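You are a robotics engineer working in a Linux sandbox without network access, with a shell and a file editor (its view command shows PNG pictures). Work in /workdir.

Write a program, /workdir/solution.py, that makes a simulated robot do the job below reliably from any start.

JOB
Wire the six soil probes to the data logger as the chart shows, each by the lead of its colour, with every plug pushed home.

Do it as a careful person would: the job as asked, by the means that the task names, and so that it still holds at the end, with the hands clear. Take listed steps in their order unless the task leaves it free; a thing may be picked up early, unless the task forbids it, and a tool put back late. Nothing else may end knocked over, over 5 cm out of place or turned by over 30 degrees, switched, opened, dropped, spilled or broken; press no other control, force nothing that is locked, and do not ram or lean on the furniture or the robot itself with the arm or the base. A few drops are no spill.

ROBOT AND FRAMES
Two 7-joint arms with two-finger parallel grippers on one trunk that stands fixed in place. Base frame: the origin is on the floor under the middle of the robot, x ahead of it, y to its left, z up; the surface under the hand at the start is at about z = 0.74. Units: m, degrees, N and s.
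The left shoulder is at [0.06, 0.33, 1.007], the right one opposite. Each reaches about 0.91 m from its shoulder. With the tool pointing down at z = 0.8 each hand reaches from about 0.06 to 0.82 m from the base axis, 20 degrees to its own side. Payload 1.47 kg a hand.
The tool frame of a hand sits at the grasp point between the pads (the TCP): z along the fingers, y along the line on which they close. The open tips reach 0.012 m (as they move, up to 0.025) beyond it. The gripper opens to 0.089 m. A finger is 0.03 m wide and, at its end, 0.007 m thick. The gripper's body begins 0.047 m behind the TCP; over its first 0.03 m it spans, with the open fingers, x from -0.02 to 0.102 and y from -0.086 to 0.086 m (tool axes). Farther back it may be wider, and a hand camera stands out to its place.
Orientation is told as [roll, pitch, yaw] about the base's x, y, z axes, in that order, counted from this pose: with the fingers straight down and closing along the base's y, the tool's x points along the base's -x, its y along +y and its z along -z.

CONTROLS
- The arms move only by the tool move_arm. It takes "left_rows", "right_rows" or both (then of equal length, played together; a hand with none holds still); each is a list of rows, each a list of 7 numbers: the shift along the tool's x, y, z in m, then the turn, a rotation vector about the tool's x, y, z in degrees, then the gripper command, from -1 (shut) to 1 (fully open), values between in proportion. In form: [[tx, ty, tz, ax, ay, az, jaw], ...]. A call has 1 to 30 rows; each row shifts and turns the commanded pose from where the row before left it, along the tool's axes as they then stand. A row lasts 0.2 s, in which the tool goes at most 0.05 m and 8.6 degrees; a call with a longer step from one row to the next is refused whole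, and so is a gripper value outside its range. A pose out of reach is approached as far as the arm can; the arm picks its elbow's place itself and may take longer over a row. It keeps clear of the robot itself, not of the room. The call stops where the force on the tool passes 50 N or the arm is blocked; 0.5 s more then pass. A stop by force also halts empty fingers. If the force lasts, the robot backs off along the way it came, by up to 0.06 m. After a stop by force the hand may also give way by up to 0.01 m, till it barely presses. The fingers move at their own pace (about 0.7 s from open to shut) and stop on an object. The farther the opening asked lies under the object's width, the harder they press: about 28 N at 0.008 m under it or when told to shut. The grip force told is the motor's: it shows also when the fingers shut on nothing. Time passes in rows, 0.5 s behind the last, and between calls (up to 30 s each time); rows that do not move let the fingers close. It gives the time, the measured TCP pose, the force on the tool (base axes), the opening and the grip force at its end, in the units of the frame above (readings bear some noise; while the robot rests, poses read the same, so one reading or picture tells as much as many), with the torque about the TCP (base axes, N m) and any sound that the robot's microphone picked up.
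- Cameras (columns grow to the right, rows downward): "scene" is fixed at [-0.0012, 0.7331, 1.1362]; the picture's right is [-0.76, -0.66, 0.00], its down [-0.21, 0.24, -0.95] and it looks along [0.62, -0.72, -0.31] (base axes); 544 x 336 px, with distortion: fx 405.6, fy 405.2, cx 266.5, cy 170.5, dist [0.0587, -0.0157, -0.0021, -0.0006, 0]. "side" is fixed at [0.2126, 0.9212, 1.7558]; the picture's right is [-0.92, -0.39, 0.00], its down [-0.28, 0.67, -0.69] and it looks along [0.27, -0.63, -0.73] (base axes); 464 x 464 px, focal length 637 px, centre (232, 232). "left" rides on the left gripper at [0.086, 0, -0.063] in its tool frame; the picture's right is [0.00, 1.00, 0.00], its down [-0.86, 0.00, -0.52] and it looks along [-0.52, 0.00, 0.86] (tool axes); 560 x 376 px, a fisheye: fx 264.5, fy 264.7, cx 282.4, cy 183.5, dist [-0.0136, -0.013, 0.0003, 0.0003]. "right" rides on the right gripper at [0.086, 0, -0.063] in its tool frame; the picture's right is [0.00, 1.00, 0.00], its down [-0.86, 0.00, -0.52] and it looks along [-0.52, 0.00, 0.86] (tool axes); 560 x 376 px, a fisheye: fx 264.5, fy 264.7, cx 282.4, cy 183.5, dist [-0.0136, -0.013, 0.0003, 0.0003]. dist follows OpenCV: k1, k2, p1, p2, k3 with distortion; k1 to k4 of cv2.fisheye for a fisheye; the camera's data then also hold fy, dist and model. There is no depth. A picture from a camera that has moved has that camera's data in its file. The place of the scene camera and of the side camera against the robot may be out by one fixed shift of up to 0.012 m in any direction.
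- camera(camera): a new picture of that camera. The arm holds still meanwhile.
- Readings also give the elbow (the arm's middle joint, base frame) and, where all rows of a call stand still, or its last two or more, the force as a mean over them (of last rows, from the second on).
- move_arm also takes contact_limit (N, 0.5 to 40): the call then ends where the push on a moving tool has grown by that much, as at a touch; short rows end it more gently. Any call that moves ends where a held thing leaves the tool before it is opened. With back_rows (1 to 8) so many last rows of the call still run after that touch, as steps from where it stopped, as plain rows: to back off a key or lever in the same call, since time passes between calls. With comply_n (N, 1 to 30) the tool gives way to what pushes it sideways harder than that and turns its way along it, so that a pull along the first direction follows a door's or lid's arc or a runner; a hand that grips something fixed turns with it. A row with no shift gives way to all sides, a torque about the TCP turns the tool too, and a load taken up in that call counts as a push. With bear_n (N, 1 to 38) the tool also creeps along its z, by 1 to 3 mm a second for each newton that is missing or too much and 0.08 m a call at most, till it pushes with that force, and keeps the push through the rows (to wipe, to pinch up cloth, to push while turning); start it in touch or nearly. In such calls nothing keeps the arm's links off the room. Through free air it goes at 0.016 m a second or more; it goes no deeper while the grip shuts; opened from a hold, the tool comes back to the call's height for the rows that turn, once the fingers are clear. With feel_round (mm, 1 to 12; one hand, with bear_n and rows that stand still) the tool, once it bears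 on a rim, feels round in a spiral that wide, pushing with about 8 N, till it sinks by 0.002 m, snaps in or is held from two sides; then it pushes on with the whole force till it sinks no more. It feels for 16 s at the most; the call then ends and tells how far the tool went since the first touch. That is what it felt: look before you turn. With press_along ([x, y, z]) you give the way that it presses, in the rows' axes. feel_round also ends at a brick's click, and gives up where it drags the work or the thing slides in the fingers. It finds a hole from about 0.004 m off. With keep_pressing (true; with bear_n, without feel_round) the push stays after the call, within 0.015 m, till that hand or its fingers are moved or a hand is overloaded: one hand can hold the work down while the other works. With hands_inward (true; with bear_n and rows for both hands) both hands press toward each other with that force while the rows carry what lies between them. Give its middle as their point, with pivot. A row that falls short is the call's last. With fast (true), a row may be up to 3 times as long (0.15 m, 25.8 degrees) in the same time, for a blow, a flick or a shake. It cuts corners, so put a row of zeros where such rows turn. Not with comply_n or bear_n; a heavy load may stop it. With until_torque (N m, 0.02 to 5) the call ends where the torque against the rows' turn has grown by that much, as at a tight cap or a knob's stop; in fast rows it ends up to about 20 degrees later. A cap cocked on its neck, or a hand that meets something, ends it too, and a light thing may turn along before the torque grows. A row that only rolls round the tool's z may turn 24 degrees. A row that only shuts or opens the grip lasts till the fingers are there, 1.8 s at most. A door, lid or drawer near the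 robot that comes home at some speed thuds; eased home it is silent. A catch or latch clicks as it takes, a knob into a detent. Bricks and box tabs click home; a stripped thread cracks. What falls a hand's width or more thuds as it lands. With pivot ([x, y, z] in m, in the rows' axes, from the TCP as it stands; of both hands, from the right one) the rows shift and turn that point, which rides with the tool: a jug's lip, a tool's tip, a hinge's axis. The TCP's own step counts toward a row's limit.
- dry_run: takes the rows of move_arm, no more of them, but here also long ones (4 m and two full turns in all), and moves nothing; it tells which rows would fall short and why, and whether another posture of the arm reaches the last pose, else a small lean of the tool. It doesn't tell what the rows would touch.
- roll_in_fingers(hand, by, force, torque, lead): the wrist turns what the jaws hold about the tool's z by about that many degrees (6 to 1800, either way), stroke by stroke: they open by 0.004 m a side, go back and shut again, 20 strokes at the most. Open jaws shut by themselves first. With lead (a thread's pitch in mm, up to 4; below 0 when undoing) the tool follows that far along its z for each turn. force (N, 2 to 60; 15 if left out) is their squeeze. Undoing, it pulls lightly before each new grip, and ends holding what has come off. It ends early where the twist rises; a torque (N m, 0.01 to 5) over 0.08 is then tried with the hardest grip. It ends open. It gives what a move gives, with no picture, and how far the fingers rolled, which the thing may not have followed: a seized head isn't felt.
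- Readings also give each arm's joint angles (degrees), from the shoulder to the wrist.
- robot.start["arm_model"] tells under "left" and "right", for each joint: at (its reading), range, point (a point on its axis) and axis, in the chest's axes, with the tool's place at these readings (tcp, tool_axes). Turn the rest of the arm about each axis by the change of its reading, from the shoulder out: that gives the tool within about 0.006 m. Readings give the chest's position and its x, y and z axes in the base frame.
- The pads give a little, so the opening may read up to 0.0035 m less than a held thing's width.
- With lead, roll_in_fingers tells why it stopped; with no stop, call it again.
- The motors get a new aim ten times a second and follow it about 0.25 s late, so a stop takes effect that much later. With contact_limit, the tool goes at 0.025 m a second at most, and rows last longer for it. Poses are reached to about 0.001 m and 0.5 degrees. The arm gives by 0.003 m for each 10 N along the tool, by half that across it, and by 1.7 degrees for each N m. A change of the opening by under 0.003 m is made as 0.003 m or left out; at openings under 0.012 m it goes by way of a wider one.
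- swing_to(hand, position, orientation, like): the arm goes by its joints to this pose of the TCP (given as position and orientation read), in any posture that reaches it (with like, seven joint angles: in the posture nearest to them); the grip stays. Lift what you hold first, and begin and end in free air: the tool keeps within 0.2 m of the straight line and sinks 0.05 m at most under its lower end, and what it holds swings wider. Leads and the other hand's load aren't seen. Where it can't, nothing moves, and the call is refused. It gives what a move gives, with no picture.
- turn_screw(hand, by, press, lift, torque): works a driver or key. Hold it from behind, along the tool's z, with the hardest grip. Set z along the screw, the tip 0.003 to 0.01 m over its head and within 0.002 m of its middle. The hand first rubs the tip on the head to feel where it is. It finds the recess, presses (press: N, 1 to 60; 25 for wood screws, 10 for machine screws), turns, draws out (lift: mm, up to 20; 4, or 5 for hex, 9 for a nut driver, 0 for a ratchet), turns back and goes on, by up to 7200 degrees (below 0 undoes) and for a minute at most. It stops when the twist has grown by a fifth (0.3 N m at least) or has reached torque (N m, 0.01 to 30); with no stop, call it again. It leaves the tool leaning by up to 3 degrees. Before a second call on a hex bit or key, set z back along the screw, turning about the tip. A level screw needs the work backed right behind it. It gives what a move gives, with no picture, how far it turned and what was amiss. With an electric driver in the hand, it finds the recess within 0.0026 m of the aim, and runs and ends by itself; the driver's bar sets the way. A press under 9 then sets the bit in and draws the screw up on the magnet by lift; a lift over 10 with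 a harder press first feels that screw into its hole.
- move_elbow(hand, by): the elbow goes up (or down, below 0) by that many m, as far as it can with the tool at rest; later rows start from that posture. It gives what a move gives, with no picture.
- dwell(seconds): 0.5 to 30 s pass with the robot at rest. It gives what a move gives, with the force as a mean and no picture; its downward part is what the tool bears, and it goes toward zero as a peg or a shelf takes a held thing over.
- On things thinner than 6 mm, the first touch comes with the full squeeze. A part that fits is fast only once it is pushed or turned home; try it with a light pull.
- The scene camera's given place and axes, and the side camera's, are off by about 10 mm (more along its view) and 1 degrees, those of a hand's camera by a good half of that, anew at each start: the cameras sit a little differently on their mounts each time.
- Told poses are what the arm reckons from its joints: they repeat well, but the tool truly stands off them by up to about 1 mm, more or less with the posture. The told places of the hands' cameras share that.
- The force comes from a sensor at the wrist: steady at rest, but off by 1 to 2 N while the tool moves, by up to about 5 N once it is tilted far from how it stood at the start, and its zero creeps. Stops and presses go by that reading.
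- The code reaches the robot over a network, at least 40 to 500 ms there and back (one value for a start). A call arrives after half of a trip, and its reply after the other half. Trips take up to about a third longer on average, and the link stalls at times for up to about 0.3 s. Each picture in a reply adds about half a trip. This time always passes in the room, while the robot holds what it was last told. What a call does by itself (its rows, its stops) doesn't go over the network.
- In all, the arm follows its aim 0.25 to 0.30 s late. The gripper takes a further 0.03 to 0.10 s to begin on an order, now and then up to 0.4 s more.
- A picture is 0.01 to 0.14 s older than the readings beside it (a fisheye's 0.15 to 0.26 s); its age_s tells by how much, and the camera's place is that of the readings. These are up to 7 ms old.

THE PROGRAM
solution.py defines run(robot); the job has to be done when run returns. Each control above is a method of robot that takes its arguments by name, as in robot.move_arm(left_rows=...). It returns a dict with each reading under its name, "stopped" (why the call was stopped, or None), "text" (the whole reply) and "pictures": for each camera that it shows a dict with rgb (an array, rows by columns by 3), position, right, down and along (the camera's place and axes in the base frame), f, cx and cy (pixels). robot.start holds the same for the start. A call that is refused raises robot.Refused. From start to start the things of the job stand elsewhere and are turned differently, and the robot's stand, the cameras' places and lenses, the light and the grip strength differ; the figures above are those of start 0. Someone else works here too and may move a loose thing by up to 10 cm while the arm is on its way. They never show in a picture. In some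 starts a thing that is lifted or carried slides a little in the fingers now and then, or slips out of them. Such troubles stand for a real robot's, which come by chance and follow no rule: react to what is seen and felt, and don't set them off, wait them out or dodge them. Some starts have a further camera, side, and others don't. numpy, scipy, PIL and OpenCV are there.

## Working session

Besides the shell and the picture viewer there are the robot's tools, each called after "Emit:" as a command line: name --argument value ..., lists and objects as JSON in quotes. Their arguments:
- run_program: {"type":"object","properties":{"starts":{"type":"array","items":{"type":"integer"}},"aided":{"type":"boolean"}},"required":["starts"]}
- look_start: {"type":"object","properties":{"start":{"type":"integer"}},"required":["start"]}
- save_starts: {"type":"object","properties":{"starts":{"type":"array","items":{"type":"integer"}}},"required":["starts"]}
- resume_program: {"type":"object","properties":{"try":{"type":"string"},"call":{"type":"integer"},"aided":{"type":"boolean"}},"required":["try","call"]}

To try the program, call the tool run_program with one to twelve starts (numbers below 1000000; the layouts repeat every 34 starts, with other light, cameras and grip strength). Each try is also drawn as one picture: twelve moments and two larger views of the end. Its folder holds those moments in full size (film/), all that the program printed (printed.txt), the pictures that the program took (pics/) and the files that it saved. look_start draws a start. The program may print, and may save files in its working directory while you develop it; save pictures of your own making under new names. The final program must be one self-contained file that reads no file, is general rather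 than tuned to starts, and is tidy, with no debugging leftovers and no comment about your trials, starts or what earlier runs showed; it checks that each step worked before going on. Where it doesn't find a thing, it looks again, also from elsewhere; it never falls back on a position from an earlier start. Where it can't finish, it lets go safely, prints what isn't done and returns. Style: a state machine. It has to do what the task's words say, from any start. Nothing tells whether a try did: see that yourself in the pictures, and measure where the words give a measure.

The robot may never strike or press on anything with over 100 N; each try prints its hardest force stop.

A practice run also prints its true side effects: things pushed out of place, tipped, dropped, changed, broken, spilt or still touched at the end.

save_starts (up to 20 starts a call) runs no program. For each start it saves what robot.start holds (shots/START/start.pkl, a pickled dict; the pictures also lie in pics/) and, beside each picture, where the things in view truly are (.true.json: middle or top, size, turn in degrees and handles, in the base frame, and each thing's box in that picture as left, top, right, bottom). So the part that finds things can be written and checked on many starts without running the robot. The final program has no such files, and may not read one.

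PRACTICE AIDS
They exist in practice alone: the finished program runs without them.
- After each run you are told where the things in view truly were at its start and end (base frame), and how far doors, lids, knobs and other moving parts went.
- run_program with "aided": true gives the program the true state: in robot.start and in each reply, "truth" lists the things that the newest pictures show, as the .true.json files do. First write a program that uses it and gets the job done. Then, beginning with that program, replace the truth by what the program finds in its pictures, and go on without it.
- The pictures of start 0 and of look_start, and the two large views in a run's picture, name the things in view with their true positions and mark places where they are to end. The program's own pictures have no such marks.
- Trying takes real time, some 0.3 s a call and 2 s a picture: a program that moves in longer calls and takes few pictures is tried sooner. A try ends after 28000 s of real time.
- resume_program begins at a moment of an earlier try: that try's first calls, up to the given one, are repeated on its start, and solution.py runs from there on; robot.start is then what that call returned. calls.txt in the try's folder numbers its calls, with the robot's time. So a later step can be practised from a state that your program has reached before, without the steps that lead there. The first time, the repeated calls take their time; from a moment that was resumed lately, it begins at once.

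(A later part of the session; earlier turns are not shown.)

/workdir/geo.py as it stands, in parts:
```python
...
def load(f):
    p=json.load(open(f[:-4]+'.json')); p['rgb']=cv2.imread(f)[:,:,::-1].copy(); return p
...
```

Emit:
run_program --starts '[85,96,70,37,39,40,42,59,63,64,65,66]'

```text
start 85: the program ran to its end; ended at 1542 s after 683 calls; force stops 0; side effects: none; picture: runs/075_start85/film.png
truly, at the start (base frame, m): probe lead middle [0.503, 0.333, 0.744]; probe plug middle [0.42, 0.195, 0.746], turned 164.0 degrees; probe plug middle [0.467, 0.174, 0.747], turned 165.0 degrees; probe lead middle [0.503, 0.215, 0.743]; probe plug middle [0.513, 0.055, 0.746], turned -169.0 degrees; probe plug middle [0.551, 0.061, 0.746], turned -170.0 degrees; probe lead middle [0.613, 0.324, 0.742]; probe plug middle [0.576, 0.167, 0.746], turned 164.0 degrees; probe plug middle [0.614, 0.163, 0.746], turned 4.0 degrees; probe lead middle [0.411, -0.231, 0.742]; probe plug middle [0.433, -0.071, 0.746], turned -14.0 degrees; probe plug middle [0.47, -0.081, 0.746], turned -15.0 degrees; probe lead middle [0.523, -0.234, 0.742]; probe plug middle [0.509, -0.074, 0.746], turned 5.0 degrees; probe plug middle [0.547, -0.075, 0.746], turned 171.0 degrees; probe lead middle [0.585, -0.201, 0.742]
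truly, at the end (base frame, m): probe lead middle [0.531, 0.257, 0.76]; probe plug middle [0.667, 0.385, 0.785], turned -86.0 degrees; probe plug middle [0.643, 0.119, 0.785], turned 88.0 degrees; probe lead middle [0.514, 0.243, 0.756]; probe plug middle [0.641, 0.164, 0.785], turned 94.0 degrees; probe plug middle [0.676, 0.315, 0.785], turned 98.0 degrees; probe lead middle [0.524, 0.143, 0.756]; probe plug middle [0.647, 0.029, 0.785], turned 94.0 degrees; probe plug middle [0.685, 0.246, 0.785], turned 100.0 degrees; probe lead middle [0.554, -0.084, 0.766]; probe plug middle [0.693, -0.14, 0.785], turned 72.0 degrees; probe plug middle [0.645, 0.074, 0.785], turned -84.0 degrees; probe lead middle [0.517, -0.141, 0.759]; probe plug middle [0.672, -0.206, 0.785], turned 73.0 degrees; probe plug middle [0.652, -0.061, 0.785], turned -84.0 degrees; probe lead middle [0.559, -0.166, 0.762]
PUT_DOWN: the hand with the purple plug is held back
GRIP: the fingers don't get the white plug alone
GRIP: the red plug is not held well enough to be pushed
 0 not done 684 calls 1507 s

start 96: the program ran to its end; ended at 1346 s after 569 calls; force stops 0; side effects: none; picture: runs/075_start96/film.png
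truly, at the start (base frame, m): probe lead middle [0.384, 0.294, 0.742]; probe plug middle [0.322, 0.145, 0.746], turned 106.0 degrees; probe plug middle [0.359, 0.135, 0.746], turned 44.0 degrees; probe lead middle [0.469, 0.392, 0.743]; probe plug middle [0.404, 0.242, 0.746], turned 102.0 degrees; probe plug middle [0.437, 0.238, 0.747], turned -94.0 degrees; probe lead middle [0.481, 0.266, 0.743]; probe plug middle [0.454, 0.107, 0.746], turned 170.0 degrees; probe plug middle [0.491, 0.107, 0.746], turned 178.0 degrees; probe lead middle [0.379, -0.203, 0.742]; probe plug middle [0.341, -0.042, 0.746], turned -173.0 degrees; probe plug middle [0.377, -0.047, 0.746], turned 5.0 degrees; probe lead middle [0.453, -0.131, 0.744]; probe plug middle [0.414, 0.021, 0.746], turned 12.0 degrees; probe plug middle [0.452, 0.034, 0.746], turned 0.0 degrees; probe lead middle [0.493, -0.149, 0.742]
truly, at the end (base frame, m): probe lead middle [0.432, 0.296, 0.761]; probe plug middle [0.544, 0.444, 0.785], turned 121.0 degrees; probe plug middle [0.549, 0.157, 0.785], turned 97.0 degrees; probe lead middle [0.404, 0.282, 0.758]; probe plug middle [0.548, 0.374, 0.785], turned 119.0 degrees; probe plug middle [0.547, 0.202, 0.785], turned 95.0 degrees; probe lead middle [0.438, 0.192, 0.76]; probe plug middle [0.554, 0.067, 0.785], turned -88.0 degrees; probe plug middle [0.55, 0.304, 0.785], turned -90.0 degrees; probe lead middle [0.458, -0.062, 0.77]; probe plug middle [0.588, -0.104, 0.785], turned 81.0 degrees; probe plug middle [0.552, 0.112, 0.785], turned 94.0 degrees; probe lead middle [0.424, -0.114, 0.763]; probe plug middle [0.559, -0.023, 0.785], turned -86.0 degrees; probe plug middle [0.58, -0.173, 0.785], turned 83.0 degrees; probe lead middle [0.459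, -0.127, 0.776]
GRIP: the purple plug is not held well enough to be pushed
 0 not done 570 calls 1273 s

start 70: the program ran to its end; ended at 1436 s after 651 calls; force stops 0; side effects: none; picture: runs/075_start70/film.png
truly, at the start (base frame, m): probe lead middle [0.486, 0.359, 0.744]; probe plug middle [0.382, 0.238, 0.746], turned 153.0 degrees; probe plug middle [0.417, 0.213, 0.747], turned 171.0 degrees; probe lead middle [0.459, 0.228, 0.742]; probe plug middle [0.431, 0.065, 0.746], turned 30.0 degrees; probe plug middle [0.469, 0.072, 0.746], turned 18.0 degrees; probe lead middle [0.551, 0.283, 0.745]; probe plug middle [0.547, 0.123, 0.746], turned -1.0 degrees; probe plug middle [0.58, 0.128, 0.746], turned 7.0 degrees; probe lead middle [0.357, -0.219, 0.742]; probe plug middle [0.375, -0.059, 0.746], turned -13.0 degrees; probe plug middle [0.412, -0.068, 0.746], turned -13.0 degrees; probe lead middle [0.481, -0.295, 0.742]; probe plug middle [0.482, -0.134, 0.746], turned 3.0 degrees; probe plug middle [0.52, -0.139, 0.746], turned 150.0 degrees; probe lead middle [0.554, -0.21, 0.742]
truly, at the end (base frame, m): probe lead middle [0.495, 0.249, 0.765]; probe plug middle [0.616, 0.394, 0.785], turned 101.0 degrees; probe plug middle [0.609, 0.124, 0.785], turned 91.0 degrees; probe lead middle [0.481, 0.214, 0.761]; probe plug middle [0.618, 0.324, 0.785], turned 157.0 degrees; probe plug middle [0.612, 0.168, 0.785], turned 89.0 degrees; probe lead middle [0.482, 0.198, 0.76]; probe plug middle [0.62, 0.255, 0.785], turned -86.0 degrees; probe plug middle [0.603, 0.034, 0.785], turned -91.0 degrees; probe lead middle [0.494, -0.043, 0.758]; probe plug middle [0.647, -0.144, 0.785], turned -41.0 degrees; probe plug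 middle [0.606, 0.078, 0.785], turned -22.0 degrees; probe lead middle [0.473, -0.157, 0.757]; probe plug middle [0.596, -0.056, 0.785], turned -89.0 degrees; probe plug middle [0.648, -0.214, 0.785], turned -87.0 degrees; probe lead middle [0.535, -0.187, 0.768]
GRIP: the fingers don't get the green plug alone
 0 not done 652 calls 1384 s

start 37: the program ran to its end; ended at 1659 s after 677 calls; force stops 0; side effects: none; picture: runs/075_start37/film.png
truly, at the start (base frame, m): probe lead middle [0.405, 0.329, 0.74]; probe plug middle [0.455, 0.176, 0.746], turned -154.0 degrees; probe plug middle [0.489, 0.192, 0.746], turned -154.0 degrees; probe lead middle [0.556, 0.219, 0.744]; probe plug middle [0.498, 0.06, 0.746], turned 158.0 degrees; probe plug middle [0.553, 0.066, 0.747], turned -40.0 degrees; probe lead middle [0.583, 0.213, 0.743]; probe plug middle [0.602, 0.052, 0.746], turned 12.0 degrees; probe plug middle [0.64, 0.063, 0.746], turned 14.0 degrees; probe lead middle [0.54, -0.337, 0.743]; probe plug middle [0.455, -0.2, 0.746], turned 29.0 degrees; probe plug middle [0.49, -0.184, 0.747], turned 27.0 degrees; probe lead middle [0.528, -0.229, 0.744]; probe plug middle [0.516, -0.066, 0.746], turned -176.0 degrees; probe plug middle [0.55, -0.073, 0.746], turned 178.0 degrees; probe lead middle [0.628, -0.237, 0.742]
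truly, at the end (base frame, m): probe lead middle [0.536, 0.194, 0.762]; probe plug middle [0.66, 0.33, 0.785], turned -89.0 degrees; probe plug middle [0.664, 0.062, 0.785], turned -96.0 degrees; probe lead middle [0.519, 0.186, 0.757]; probe plug middle [0.661, 0.26, 0.785], turned -94.0 degrees; probe plug middle [0.664, 0.107, 0.785], turned 90.0 degrees; probe lead middle [0.524, 0.075, 0.756]; probe plug middle [0.664, -0.028, 0.785], turned 91.0 degrees; probe plug middle [0.663, 0.19, 0.785], turned 99.0 degrees; probe lead middle [0.576, -0.164, 0.762]; probe plug middle [0.656, -0.2, 0.785], turned -70.0 degrees; probe plug middle [0.664, 0.016, 0.785], turned 83.0 degrees; probe lead middle [0.515, -0.189, 0.763]; probe plug middle [0.657, -0.27, 0.785], turned -43.0 degrees; probe plug middle [0.663, -0.118, 0.785], turned -89.0 degrees; probe lead middle [0.6, -0.222, 0.759]
GRIP: the red plug is not held well enough to be pushed
FEEL: the red plug doesn't find its socket
 0 not done 678 calls 1469 s

start 39: the program ran to its end; ended at 1873 s after 719 calls; force stops 0; side effects: none; picture: runs/075_start39/film.png
truly, at the start (base frame, m): probe lead middle [0.408, 0.244, 0.743]; probe plug middle [0.39, 0.079, 0.747], turned 78.0 degrees; probe plug middle [0.427, 0.09, 0.747], turned 179.0 degrees; probe lead middle [0.452, 0.241, 0.743]; probe plug middle [0.467, 0.082, 0.747], turned 9.0 degrees; probe plug middle [0.501, 0.087, 0.747], turned 16.0 degrees; probe lead middle [0.588, 0.165, 0.742]; probe plug middle [0.567, 0.011, 0.746], turned 139.0 degrees; probe plug middle [0.604, 0.002, 0.746], turned 3.0 degrees; probe lead middle [0.381, -0.188, 0.742]; probe plug middle [0.365, -0.028, 0.746], turned 6.0 degrees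; probe plug middle [0.403, -0.029, 0.746], turned 171.0 degrees; probe lead middle [0.522, -0.309, 0.742]; probe plug middle [0.471, -0.168, 0.746], turned 57.0 degrees; probe plug middle [0.503, -0.147, 0.746], turned 177.0 degrees; probe lead middle [0.541, -0.202, 0.742]
truly, at the end (base frame, m): probe lead middle [0.505, 0.195, 0.765]; probe plug middle [0.623, 0.342, 0.785], turned 98.0 degrees; probe plug middle [0.636, 0.065, 0.785], turned 94.0 degrees; probe lead middle [0.48, 0.209, 0.757]; probe plug middle [0.636, 0.11, 0.785], turned -93.0 degrees; probe plug middle [0.619, 0.272, 0.785], turned 91.0 degrees; probe lead middle [0.519, 0.131, 0.767]; probe plug middle [0.635, -0.025, 0.785], turned -90.0 degrees; probe plug middle [0.614, 0.203, 0.785], turned -94.0 degrees; probe lead middle [0.541, -0.164, 0.772]; probe plug middle [0.64, -0.196, 0.785], turned 83.0 degrees; probe plug middle [0.635, 0.02, 0.785], turned 91.0 degrees; probe lead middle [0.527, -0.221, 0.758]; probe plug middle [0.634, -0.115, 0.785], turned -89.0 degrees; probe plug middle [0.631, -0.266, 0.785], turned -22.0 degrees; probe lead middle [0.576, -0.236, 0.761]
GRIP: the green plug is not held well enough to be pushed
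 0 not done 720 calls 1648 s

start 40: the program ran to its end; ended at 1619 s after 747 calls; force stops 0; side effects: none; picture: runs/075_start40/film.png
truly, at the start (base frame, m): probe lead middle [0.486, 0.312, 0.742]; probe plug middle [0.39, 0.183, 0.746], turned 140.0 degrees; probe plug middle [0.423, 0.164, 0.746], turned -20.0 degrees; probe lead middle [0.501, 0.185, 0.742]; probe plug middle [0.438, 0.037, 0.746], turned 154.0 degrees; probe plug middle [0.474, 0.026, 0.746], turned -6.0 degrees; probe lead middle [0.573, 0.173, 0.742]; probe plug middle [0.547, 0.015, 0.746], turned 167.0 degrees; probe plug middle [0.585, 0.013, 0.746], turned 8.0 degrees; probe lead middle [0.351, -0.297, 0.738]; probe plug middle [0.373, -0.136, 0.75], turned -18.0 degrees; probe plug middle [0.428, -0.156, 0.746], turned -20.0 degrees; probe lead middle [0.358, -0.19, 0.74]; probe plug middle [0.433, -0.047, 0.746], turned -32.0 degrees; probe plug middle [0.464, -0.07, 0.746], turned -27.0 degrees; probe lead middle [0.601, -0.231, 0.742]
truly, at the end (base frame, m): probe lead middle [0.493, 0.192, 0.76]; probe plug middle [0.614, 0.33, 0.785], turned -99.0 degrees; probe plug middle [0.618, 0.063, 0.785], turned 92.0 degrees; probe lead middle [0.477, 0.194, 0.756]; probe plug middle [0.618, 0.26, 0.785], turned -119.0 degrees; probe plug middle [0.618, 0.107, 0.785], turned -91.0 degrees; probe lead middle [0.525, 0.103, 0.766]; probe plug middle [0.617, -0.027, 0.785], turned -90.0 degrees; probe plug middle [0.622, 0.19, 0.785], turned 114.0 degrees; probe lead middle [0.512, -0.152, 0.761]; probe plug middle [0.63, -0.2, 0.785], turned -93.0 degrees; probe plug middle [0.618, 0.017, 0.785], turned -95.0 degrees; probe lead middle [0.477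, -0.205, 0.758]; probe plug middle [0.625, -0.27, 0.785], turned -91.0 degrees; probe plug middle [0.618, -0.118, 0.785], turned -87.0 degrees; probe lead middle [0.495, -0.211, 0.758]
GRIP: the fingers don't get the purple plug alone
CARRY: the purple plug has slipped out of the fingers
 0 not done 748 calls 1509 s

start 42: the program ran to its end; ended at 1233 s after 569 calls; force stops 0; side effects: none; picture: runs/075_start42/film.png
truly, at the start (base frame, m): probe lead middle [0.451, 0.234, 0.743]; probe plug middle [0.444, 0.075, 0.746], turned 3.0 degrees; probe plug middle [0.48, 0.074, 0.746], turned 2.0 degrees; probe lead middle [0.478, 0.265, 0.743]; probe plug middle [0.52, 0.113, 0.747], turned -130.0 degrees; probe plug middle [0.559, 0.123, 0.746], turned 24.0 degrees; probe lead middle [0.613, 0.167, 0.742]; probe plug middle [0.586, 0.011, 0.746], turned 157.0 degrees; probe plug middle [0.624, 0.005, 0.746], turned 1.0 degrees; probe lead middle [0.492, -0.161, 0.742]; probe plug middle [0.506, -0.036, 0.746], turned 61.0 degrees; probe plug middle [0.538, -0.015, 0.746], turned -165.0 degrees; probe lead middle [0.541, -0.318, 0.742]; probe plug middle [0.505, -0.161, 0.746], turned -180.0 degrees; probe plug middle [0.543, -0.157, 0.746], turned 169.0 degrees; probe lead middle [0.638, -0.297, 0.742]
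truly, at the end (base frame, m): probe lead middle [0.543, 0.137, 0.761]; probe plug middle [0.652, 0.286, 0.785], turned 103.0 degrees; probe plug middle [0.687, 0.019, 0.785], turned 89.0 degrees; probe lead middle [0.522, 0.123, 0.758]; probe plug middle [0.685, 0.064, 0.785], turned 92.0 degrees; probe plug middle [0.665, 0.218, 0.785], turned 103.0 degrees; probe lead middle [0.536, 0.02, 0.757]; probe plug middle [0.689, -0.071, 0.785], turned 92.0 degrees; probe plug middle [0.675, 0.148, 0.785], turned 101.0 degrees; probe lead middle [0.559, -0.132, 0.757]; probe plug middle [0.683, -0.251, 0.785], turned 76.0 degrees; probe plug middle [0.688, -0.026, 0.785], turned -78.0 degrees; probe lead middle [0.541, -0.238, 0.761]; probe plug middle [0.682, -0.321, 0.785], turned 86.0 degrees; probe plug middle [0.691, -0.161, 0.785], turned -82.0 degrees; probe lead middle [0.557, -0.251, 0.769]
 0 not done 570 calls 1245 s

start 59: the program ran to its end; ended at 1741 s after 768 calls; force stops 0; side effects: none; picture: runs/075_start59/film.png
truly, at the start (base frame, m): probe lead middle [0.442, 0.325, 0.743]; probe plug middle [0.404, 0.168, 0.746], turned 170.0 degrees; probe plug middle [0.441, 0.166, 0.746], turned -179.0 degrees; probe lead middle [0.45, 0.186, 0.742]; probe plug middle [0.441, 0.026, 0.746], turned 106.0 degrees; probe plug middle [0.479, 0.028, 0.746], turned 39.0 degrees; probe lead middle [0.565, 0.286, 0.742]; probe plug middle [0.56, 0.127, 0.746], turned 170.0 degrees; probe plug middle [0.598, 0.127, 0.746], turned 10.0 degrees; probe lead middle [0.435, -0.29, 0.743]; probe plug middle [0.389, -0.132, 0.746], turned -171.0 degrees; probe plug middle [0.431, -0.133, 0.746], turned 7.0 degrees; probe lead middle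 [0.585, -0.154, 0.744]; probe plug middle [0.565, 0.003, 0.746], turned 4.0 degrees; probe plug middle [0.603, 0.004, 0.746], turned 178.0 degrees; probe lead middle [0.543, -0.245, 0.742]
truly, at the end (base frame, m): probe lead middle [0.485, 0.187, 0.759]; probe plug middle [0.584, 0.335, 0.785], turned -137.0 degrees; probe plug middle [0.639, 0.074, 0.785], turned 90.0 degrees; probe lead middle [0.473, 0.167, 0.761]; probe plug middle [0.592, 0.265, 0.785], turned -96.0 degrees; probe plug middle [0.639, 0.119, 0.785], turned -92.0 degrees; probe lead middle [0.482, 0.068, 0.756]; probe plug middle [0.636, -0.016, 0.785], turned 92.0 degrees; probe plug middle [0.603, 0.196, 0.785], turned 108.0 degrees; probe lead middle [0.557, -0.154, 0.762]; probe plug middle [0.626, -0.192, 0.785], turned 78.0 degrees; probe plug middle [0.636, 0.029, 0.785], turned 86.0 degrees; probe lead middle [0.563, -0.222, 0.758]; probe plug middle [0.634, -0.106, 0.785], turned -92.0 degrees; probe plug middle [0.611, -0.26, 0.785], turned -107.0 degrees; probe lead middle [0.567, -0.226, 0.757]
 0 not done 769 calls 1598 s

start 63: the program ran to its end; ended at 43 s after 84 calls; force stops 0; side effects: none; picture: runs/075_start63/film.png
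truly, at the start (base frame, m): probe lead middle [0.387, 0.315, 0.744]; probe plug middle [0.321, 0.168, 0.746], turned 4.0 degrees; probe plug middle [0.361, 0.156, 0.746], turned 19.0 degrees; probe lead middle [0.466, 0.474, 0.743]; probe plug middle [0.433, 0.317, 0.747], turned -45.0 degrees; probe plug middle [0.471, 0.314, 0.746], turned 132.0 degrees; probe lead middle [0.38, 0.313, 0.744]; probe plug middle [0.433, 0.164, 0.746], turned -158.0 degrees; probe plug middle [0.469, 0.177, 0.746], turned -158.0 degrees; probe lead middle [0.377, -0.094, 0.743]; probe plug middle [0.337, 0.068, 0.746], turned -172.0 degrees; probe plug middle [0.375, 0.06, 0.746], turned 6.0 degrees; probe lead middle [0.446, -0.117, 0.742]; probe plug middle [0.419, 0.041, 0.746], turned 127.0 degrees; probe plug middle [0.456, 0.043, 0.746], turned 25.0 degrees; probe lead middle [0.52, -0.099, 0.742]
truly, at the end (base frame, m): probe lead middle [0.387, 0.315, 0.744]; probe plug middle [0.321, 0.168, 0.746], turned 4.0 degrees; probe plug middle [0.361, 0.156, 0.746], turned 19.0 degrees; probe lead middle [0.466, 0.474, 0.743]; probe plug middle [0.433, 0.317, 0.747], turned -45.0 degrees; probe plug middle [0.471, 0.314, 0.746], turned 132.0 degrees; probe lead middle [0.38, 0.313, 0.744]; probe plug middle [0.433, 0.164, 0.746], turned -158.0 degrees; probe plug middle [0.469, 0.177, 0.746], turned -158.0 degrees; probe lead middle [0.377, -0.094, 0.743]; probe plug middle [0.337, 0.068, 0.746], turned -172.0 degrees; probe plug middle [0.375, 0.06, 0.746], turned 6.0 degrees; probe lead middle [0.446, -0.117, 0.742]; probe plug middle [0.419, 0.041, 0.746], turned 127.0 degrees; probe plug middle [0.456, 0.043, 0.746], turned 25.0 degrees; probe lead middle [0.52,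 -0.099, 0.742]
ay there; nothing moved)
SURVEY: the left arm refused a move (it found no way there; nothing moved)
SURVEY: the left arm refused a move (it found no way there; nothing moved)
SURVEY: the left arm refused a move (it found no way there; nothing moved)
SURVEY: the left arm refused a move (it found no way there; nothing moved)
FINISH: the left arm refused a move (it found no way there; nothing moved)
 1 not done 85 calls 18 s

start 64: the program ran to its end; ended at 1220 s after 582 calls; force stops 0; side effects: none; picture: runs/075_start64/film.png
truly, at the start (base frame, m): probe lead middle [0.361, 0.225, 0.742]; probe plug middle [0.315, 0.071, 0.746], turned 157.0 degrees; probe plug middle [0.352, 0.065, 0.746], turned 3.0 degrees; probe lead middle [0.49, 0.273, 0.742]; probe plug middle [0.409, 0.133, 0.746], turned 2.0 degrees; probe plug middle [0.444, 0.119, 0.746], turned 122.0 degrees; probe lead middle [0.439, 0.348, 0.744]; probe plug middle [0.507, 0.199, 0.747], turned -58.0 degrees; probe plug middle [0.535, 0.223, 0.747], turned 1.0 degrees; probe lead middle [0.355, -0.27, 0.742]; probe plug middle [0.337, -0.11, 0.746], turned 16.0 degrees; probe plug middle [0.375, -0.11, 0.746], turned 169.0 degrees; probe lead middle [0.407, -0.161, 0.742]; probe plug middle [0.4, 0.0, 0.746], turned 9.0 degrees; probe plug middle [0.438, -0.003, 0.746], turned 157.0 degrees; probe lead middle [0.535, -0.13, 0.742]
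truly, at the end (base frame, m): probe lead middle [0.465, 0.253, 0.76]; probe plug middle [0.586, 0.396, 0.785], turned 126.0 degrees; probe plug middle [0.58, 0.116, 0.785], turned 144.0 degrees; probe lead middle [0.452, 0.26, 0.757]; probe plug middle [0.588, 0.326, 0.785], turned 146.0 degrees; probe plug middle [0.576, 0.161, 0.785], turned 101.0 degrees; probe lead middle [0.444, 0.15, 0.756]; probe plug middle [0.587, 0.026, 0.785], turned 96.0 degrees; probe plug middle [0.59, 0.256, 0.785], turned 96.0 degrees; probe lead middle [0.478, -0.109, 0.765]; probe plug middle [0.542, -0.141, 0.785], turned 83.0 degrees; probe plug middle [0.583, 0.071, 0.785], turned 95.0 degrees; probe lead middle [0.484, -0.194, 0.76]; probe plug middle [0.536, -0.211, 0.785], turned 83.0 degrees; probe plug middle [0.595, -0.064, 0.785], turned -84.0 degrees; probe lead middle [0.49, -0.174, 0.761]
 0 not done 583 calls 1223 s

start 65: the program ran to its end; ended at 1681 s after 646 calls; force stops 0; side effects: none; picture: runs/075_start65/film.png
truly, at the start (base frame, m): probe lead middle [0.356, 0.283, 0.74]; probe plug middle [0.396, 0.127, 0.746], turned -158.0 degrees; probe plug middle [0.431, 0.141, 0.746], turned -158.0 degrees; probe lead middle [0.456, 0.215, 0.742]; probe plug middle [0.465, 0.055, 0.746], turned 146.0 degrees; probe plug middle [0.502, 0.061, 0.746], turned 55.0 degrees; probe lead middle [0.56, 0.232, 0.742]; probe plug middle [0.541, 0.072, 0.746], turned 156.0 degrees; probe plug middle [0.579, 0.072, 0.746], turned 24.0 degrees; probe lead middle [0.453, -0.266, 0.743]; probe plug middle [0.371, -0.126, 0.746], turned 24.0 degrees; probe plug middle [0.407, -0.112, 0.746], turned 24.0 degrees; probe lead middle [0.43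, -0.186, 0.745]; probe plug middle [0.409, -0.033, 0.746], turned 13.0 degrees; probe plug middle [0.446, -0.03, 0.746], turned 8.0 degrees; probe lead middle [0.532, -0.237, 0.744]
truly, at the end (base frame, m): probe lead middle [0.497, 0.217, 0.758]; probe plug middle [0.637, 0.348, 0.785], turned -95.0 degrees; probe plug middle [0.594, 0.065, 0.785], turned 105.0 degrees; probe lead middle [0.466, 0.228, 0.754]; probe plug middle [0.589, 0.109, 0.785], turned -88.0 degrees; probe plug middle [0.63, 0.278, 0.785], turned 98.0 degrees; probe lead middle [0.48, 0.088, 0.753]; probe plug middle [0.601, -0.025, 0.785], turned 97.0 degrees; probe plug middle [0.624, 0.208, 0.785], turned 93.0 degrees; probe lead middle [0.481, -0.106, 0.762]; probe plug middle [0.613, -0.197, 0.785], turned 82.0 degrees; probe plug middle [0.598, 0.019, 0.785], turned -79.0 degrees; probe lead middle [0.47, -0.182, 0.762]; probe plug middle [0.609, -0.267, 0.785], turned -90.0 degrees; probe plug middle [0.609, -0.115, 0.785], turned -81.0 degrees; probe lead middle [0.484, -0.196, 0.762]
PUT_DOWN: the hand with the purple plug is held back
 0 not done 647 calls 1463 s

start 66: the program ran to its end; ended at 1595 s after 668 calls; force stops 0; side effects: none; picture: runs/075_start66/film.png
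truly, at the start (base frame, m): probe lead middle [0.482, 0.133, 0.742]; probe plug middle [0.386, 0.003, 0.746], turned 122.0 degrees; probe plug middle [0.42, -0.016, 0.746], turned 0.0 degrees; probe lead middle [0.536, 0.234, 0.743]; probe plug middle [0.468, 0.095, 0.746], turned 127.0 degrees; probe plug middle [0.501, 0.077, 0.746], turned -18.0 degrees; probe lead middle [0.525, 0.107, 0.746]; probe plug middle [0.51, -0.051, 0.746], turned 110.0 degrees; probe plug middle [0.548, -0.049, 0.746], turned 7.0 degrees; probe lead middle [0.354, -0.283, 0.741]; probe plug middle [0.378, -0.124, 0.746], turned -15.0 degrees; probe plug middle [0.414, -0.134, 0.746], turned -15.0 degrees; probe lead middle [0.479, -0.363, 0.742]; probe plug middle [0.479, -0.202, 0.746], turned 0.0 degrees; probe plug middle [0.517, -0.207, 0.746], turned 166.0 degrees; probe lead middle [0.553, -0.287, 0.742]
truly, at the end (base frame, m): probe lead middle [0.523, 0.175, 0.758]; probe plug middle [0.581, 0.283, 0.785], turned -107.0 degrees; probe plug middle [0.624, 0.014, 0.785], turned -101.0 degrees; probe lead middle [0.529, 0.199, 0.753]; probe plug middle [0.63, 0.058, 0.785], turned -98.0 degrees; probe plug middle [0.593, 0.214, 0.785], turned 99.0 degrees; probe lead middle [0.514, 0.114, 0.763]; probe plug middle [0.61, -0.075, 0.785], turned 82.0 degrees; probe plug middle [0.603, 0.145, 0.785], turned 108.0 degrees; probe lead middle [0.532, -0.219, 0.77]; probe plug middle [0.622, -0.265, 0.785], turned 89.0 degrees; probe plug middle [0.617, -0.031, 0.785], turned 82.0 degrees; probe lead middle [0.473, -0.276, 0.757]; probe plug middle [0.622, -0.335, 0.785], turned -86.0 degrees; probe plug middle [0.596, -0.164, 0.785], turned 78.0 degrees; probe lead middle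 [0.553, -0.295, 0.759]
GRIP: the fingers don't get the purple plug alone
GRIP: the fingers don't get the yellow plug alone
 0 not done 669 calls 1572 s
```

```bash
cd /workdir; mkdir -p bak/c11b && cp src/* bak/c11b/; head -14 runs/075_start63/out.txt | cut -c1-220; python - <<'EOF'
import pickle
L=pickle.load(open('/workdir/runs/075_start63/log.pkl','rb'))
r=L[0][2]; print({k:r[k] for k in r if k.endswith(('position','elbow','angles','orientation'))}); print(L[1][1],L[2][1] if len(str(L[2][1]))<300 else '')
EOF
```

```text
 == SURVEY  (cpu 1)
  #1 move_ l 1 [0.3571, 0.2943, 1.1015] [0.0, 0.0, 0.0] q [70, -50, -37, 124, -27, 98, -140] F [0.0, 0.0, 0.1] gap 0.0889 t 0.9 
  #2 swing_to REFUSED it found no way there; nothing moved
SURVEY: the left arm refused a move (it found no way there; nothing moved)
 == RECOVER  (cpu 1)
 == SURVEY  (cpu 1)
  #3 move_ l 1 [0.3571, 0.2943, 1.1015] [0.0, 0.0, 0.0] q [70, -50, -37, 124, -27, 98, -140] F [0.0, 0.0, 0.1] gap 0.0889 t 1.9 
  #4 swing_to REFUSED it found no way there; nothing moved
SURVEY: the left arm refused a move (it found no way there; nothing moved)
 == RECOVER  (cpu 1)
 == SURVEY  (cpu 1)
  #5 move_ l 1 [0.3571, 0.2943, 1.1015] [0.0, 0.0, 0.0] q [70, -50, -37, 124, -27, 98, -140] F [0.0, 0.1, 0.1] gap 0.0889 t 3.0 
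  #6 swing_to REFUSED it found no way there; nothing moved
SURVEY: the left arm refused a move (it found no way there; nothing moved)
{'left_position': [0.3571, 0.2943, 1.1015], 'left_orientation': [0.0, 0.0, 0.0], 'left_joint angles': [69.9, -49.5, -36.8, 123.5, -27.4, 98.5, -140.5], 'left_elbow': [0.0221, 0.5239, 1.2291], 'right_position': [0.4616, -0.0352, 1.1022], 'right_orientation': [0.0, 0.0, -0.1], 'right_joint angles': [27.4, 4.5, 9.4, 89.4, -0.7, 86.1, -143.1], 'right_elbow': [0.1218, -0.2879, 1.295], 'chest position': [-0.0002, -0.0, 1.0071]}
{'left_rows': [[0.0, 0.0, 0.0, 0.0, 0.0, 0.0, 1.0]]} {'hand': 'left', 'position': [0.48, 0.08, 0.98], 'orientation': [0.0, 0.0, 14.31574271455136], 'like': [25.0, 5.0, 5.0, 111.0, 0.0, 66.0, -127.66240365576638]}
```

```bash
cd /workdir && wc -l src/*.py && cat build.sh
```

```text
    92 src/dev_wrap.py
   122 src/p1_geometry.py
   212 src/p2_sockets.py
   235 src/p3_plugs.py
    79 src/p4_chart.py
   259 src/p5_arm.py
   444 src/p6_plan.py
   550 src/p7_job.py
  1993 total
#!/bin/bash
cd /workdir
cat src/p[1-9]*.py > sol.py
if [ "$1" = final ]; then cp sol.py solution.py
elif [ "$1" = resume ]; then (cat sol.py; echo "RESUME = ('$2', $3, ${4:-9999})"; cat src/dev_wrap.py) > solution.py
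elif [ -n "$1" ]; then cat sol.py $1 src/dev_wrap.py > solution.py
else cat sol.py src/dev_wrap.py > solution.py; fi
python -m py_compile solution.py
```

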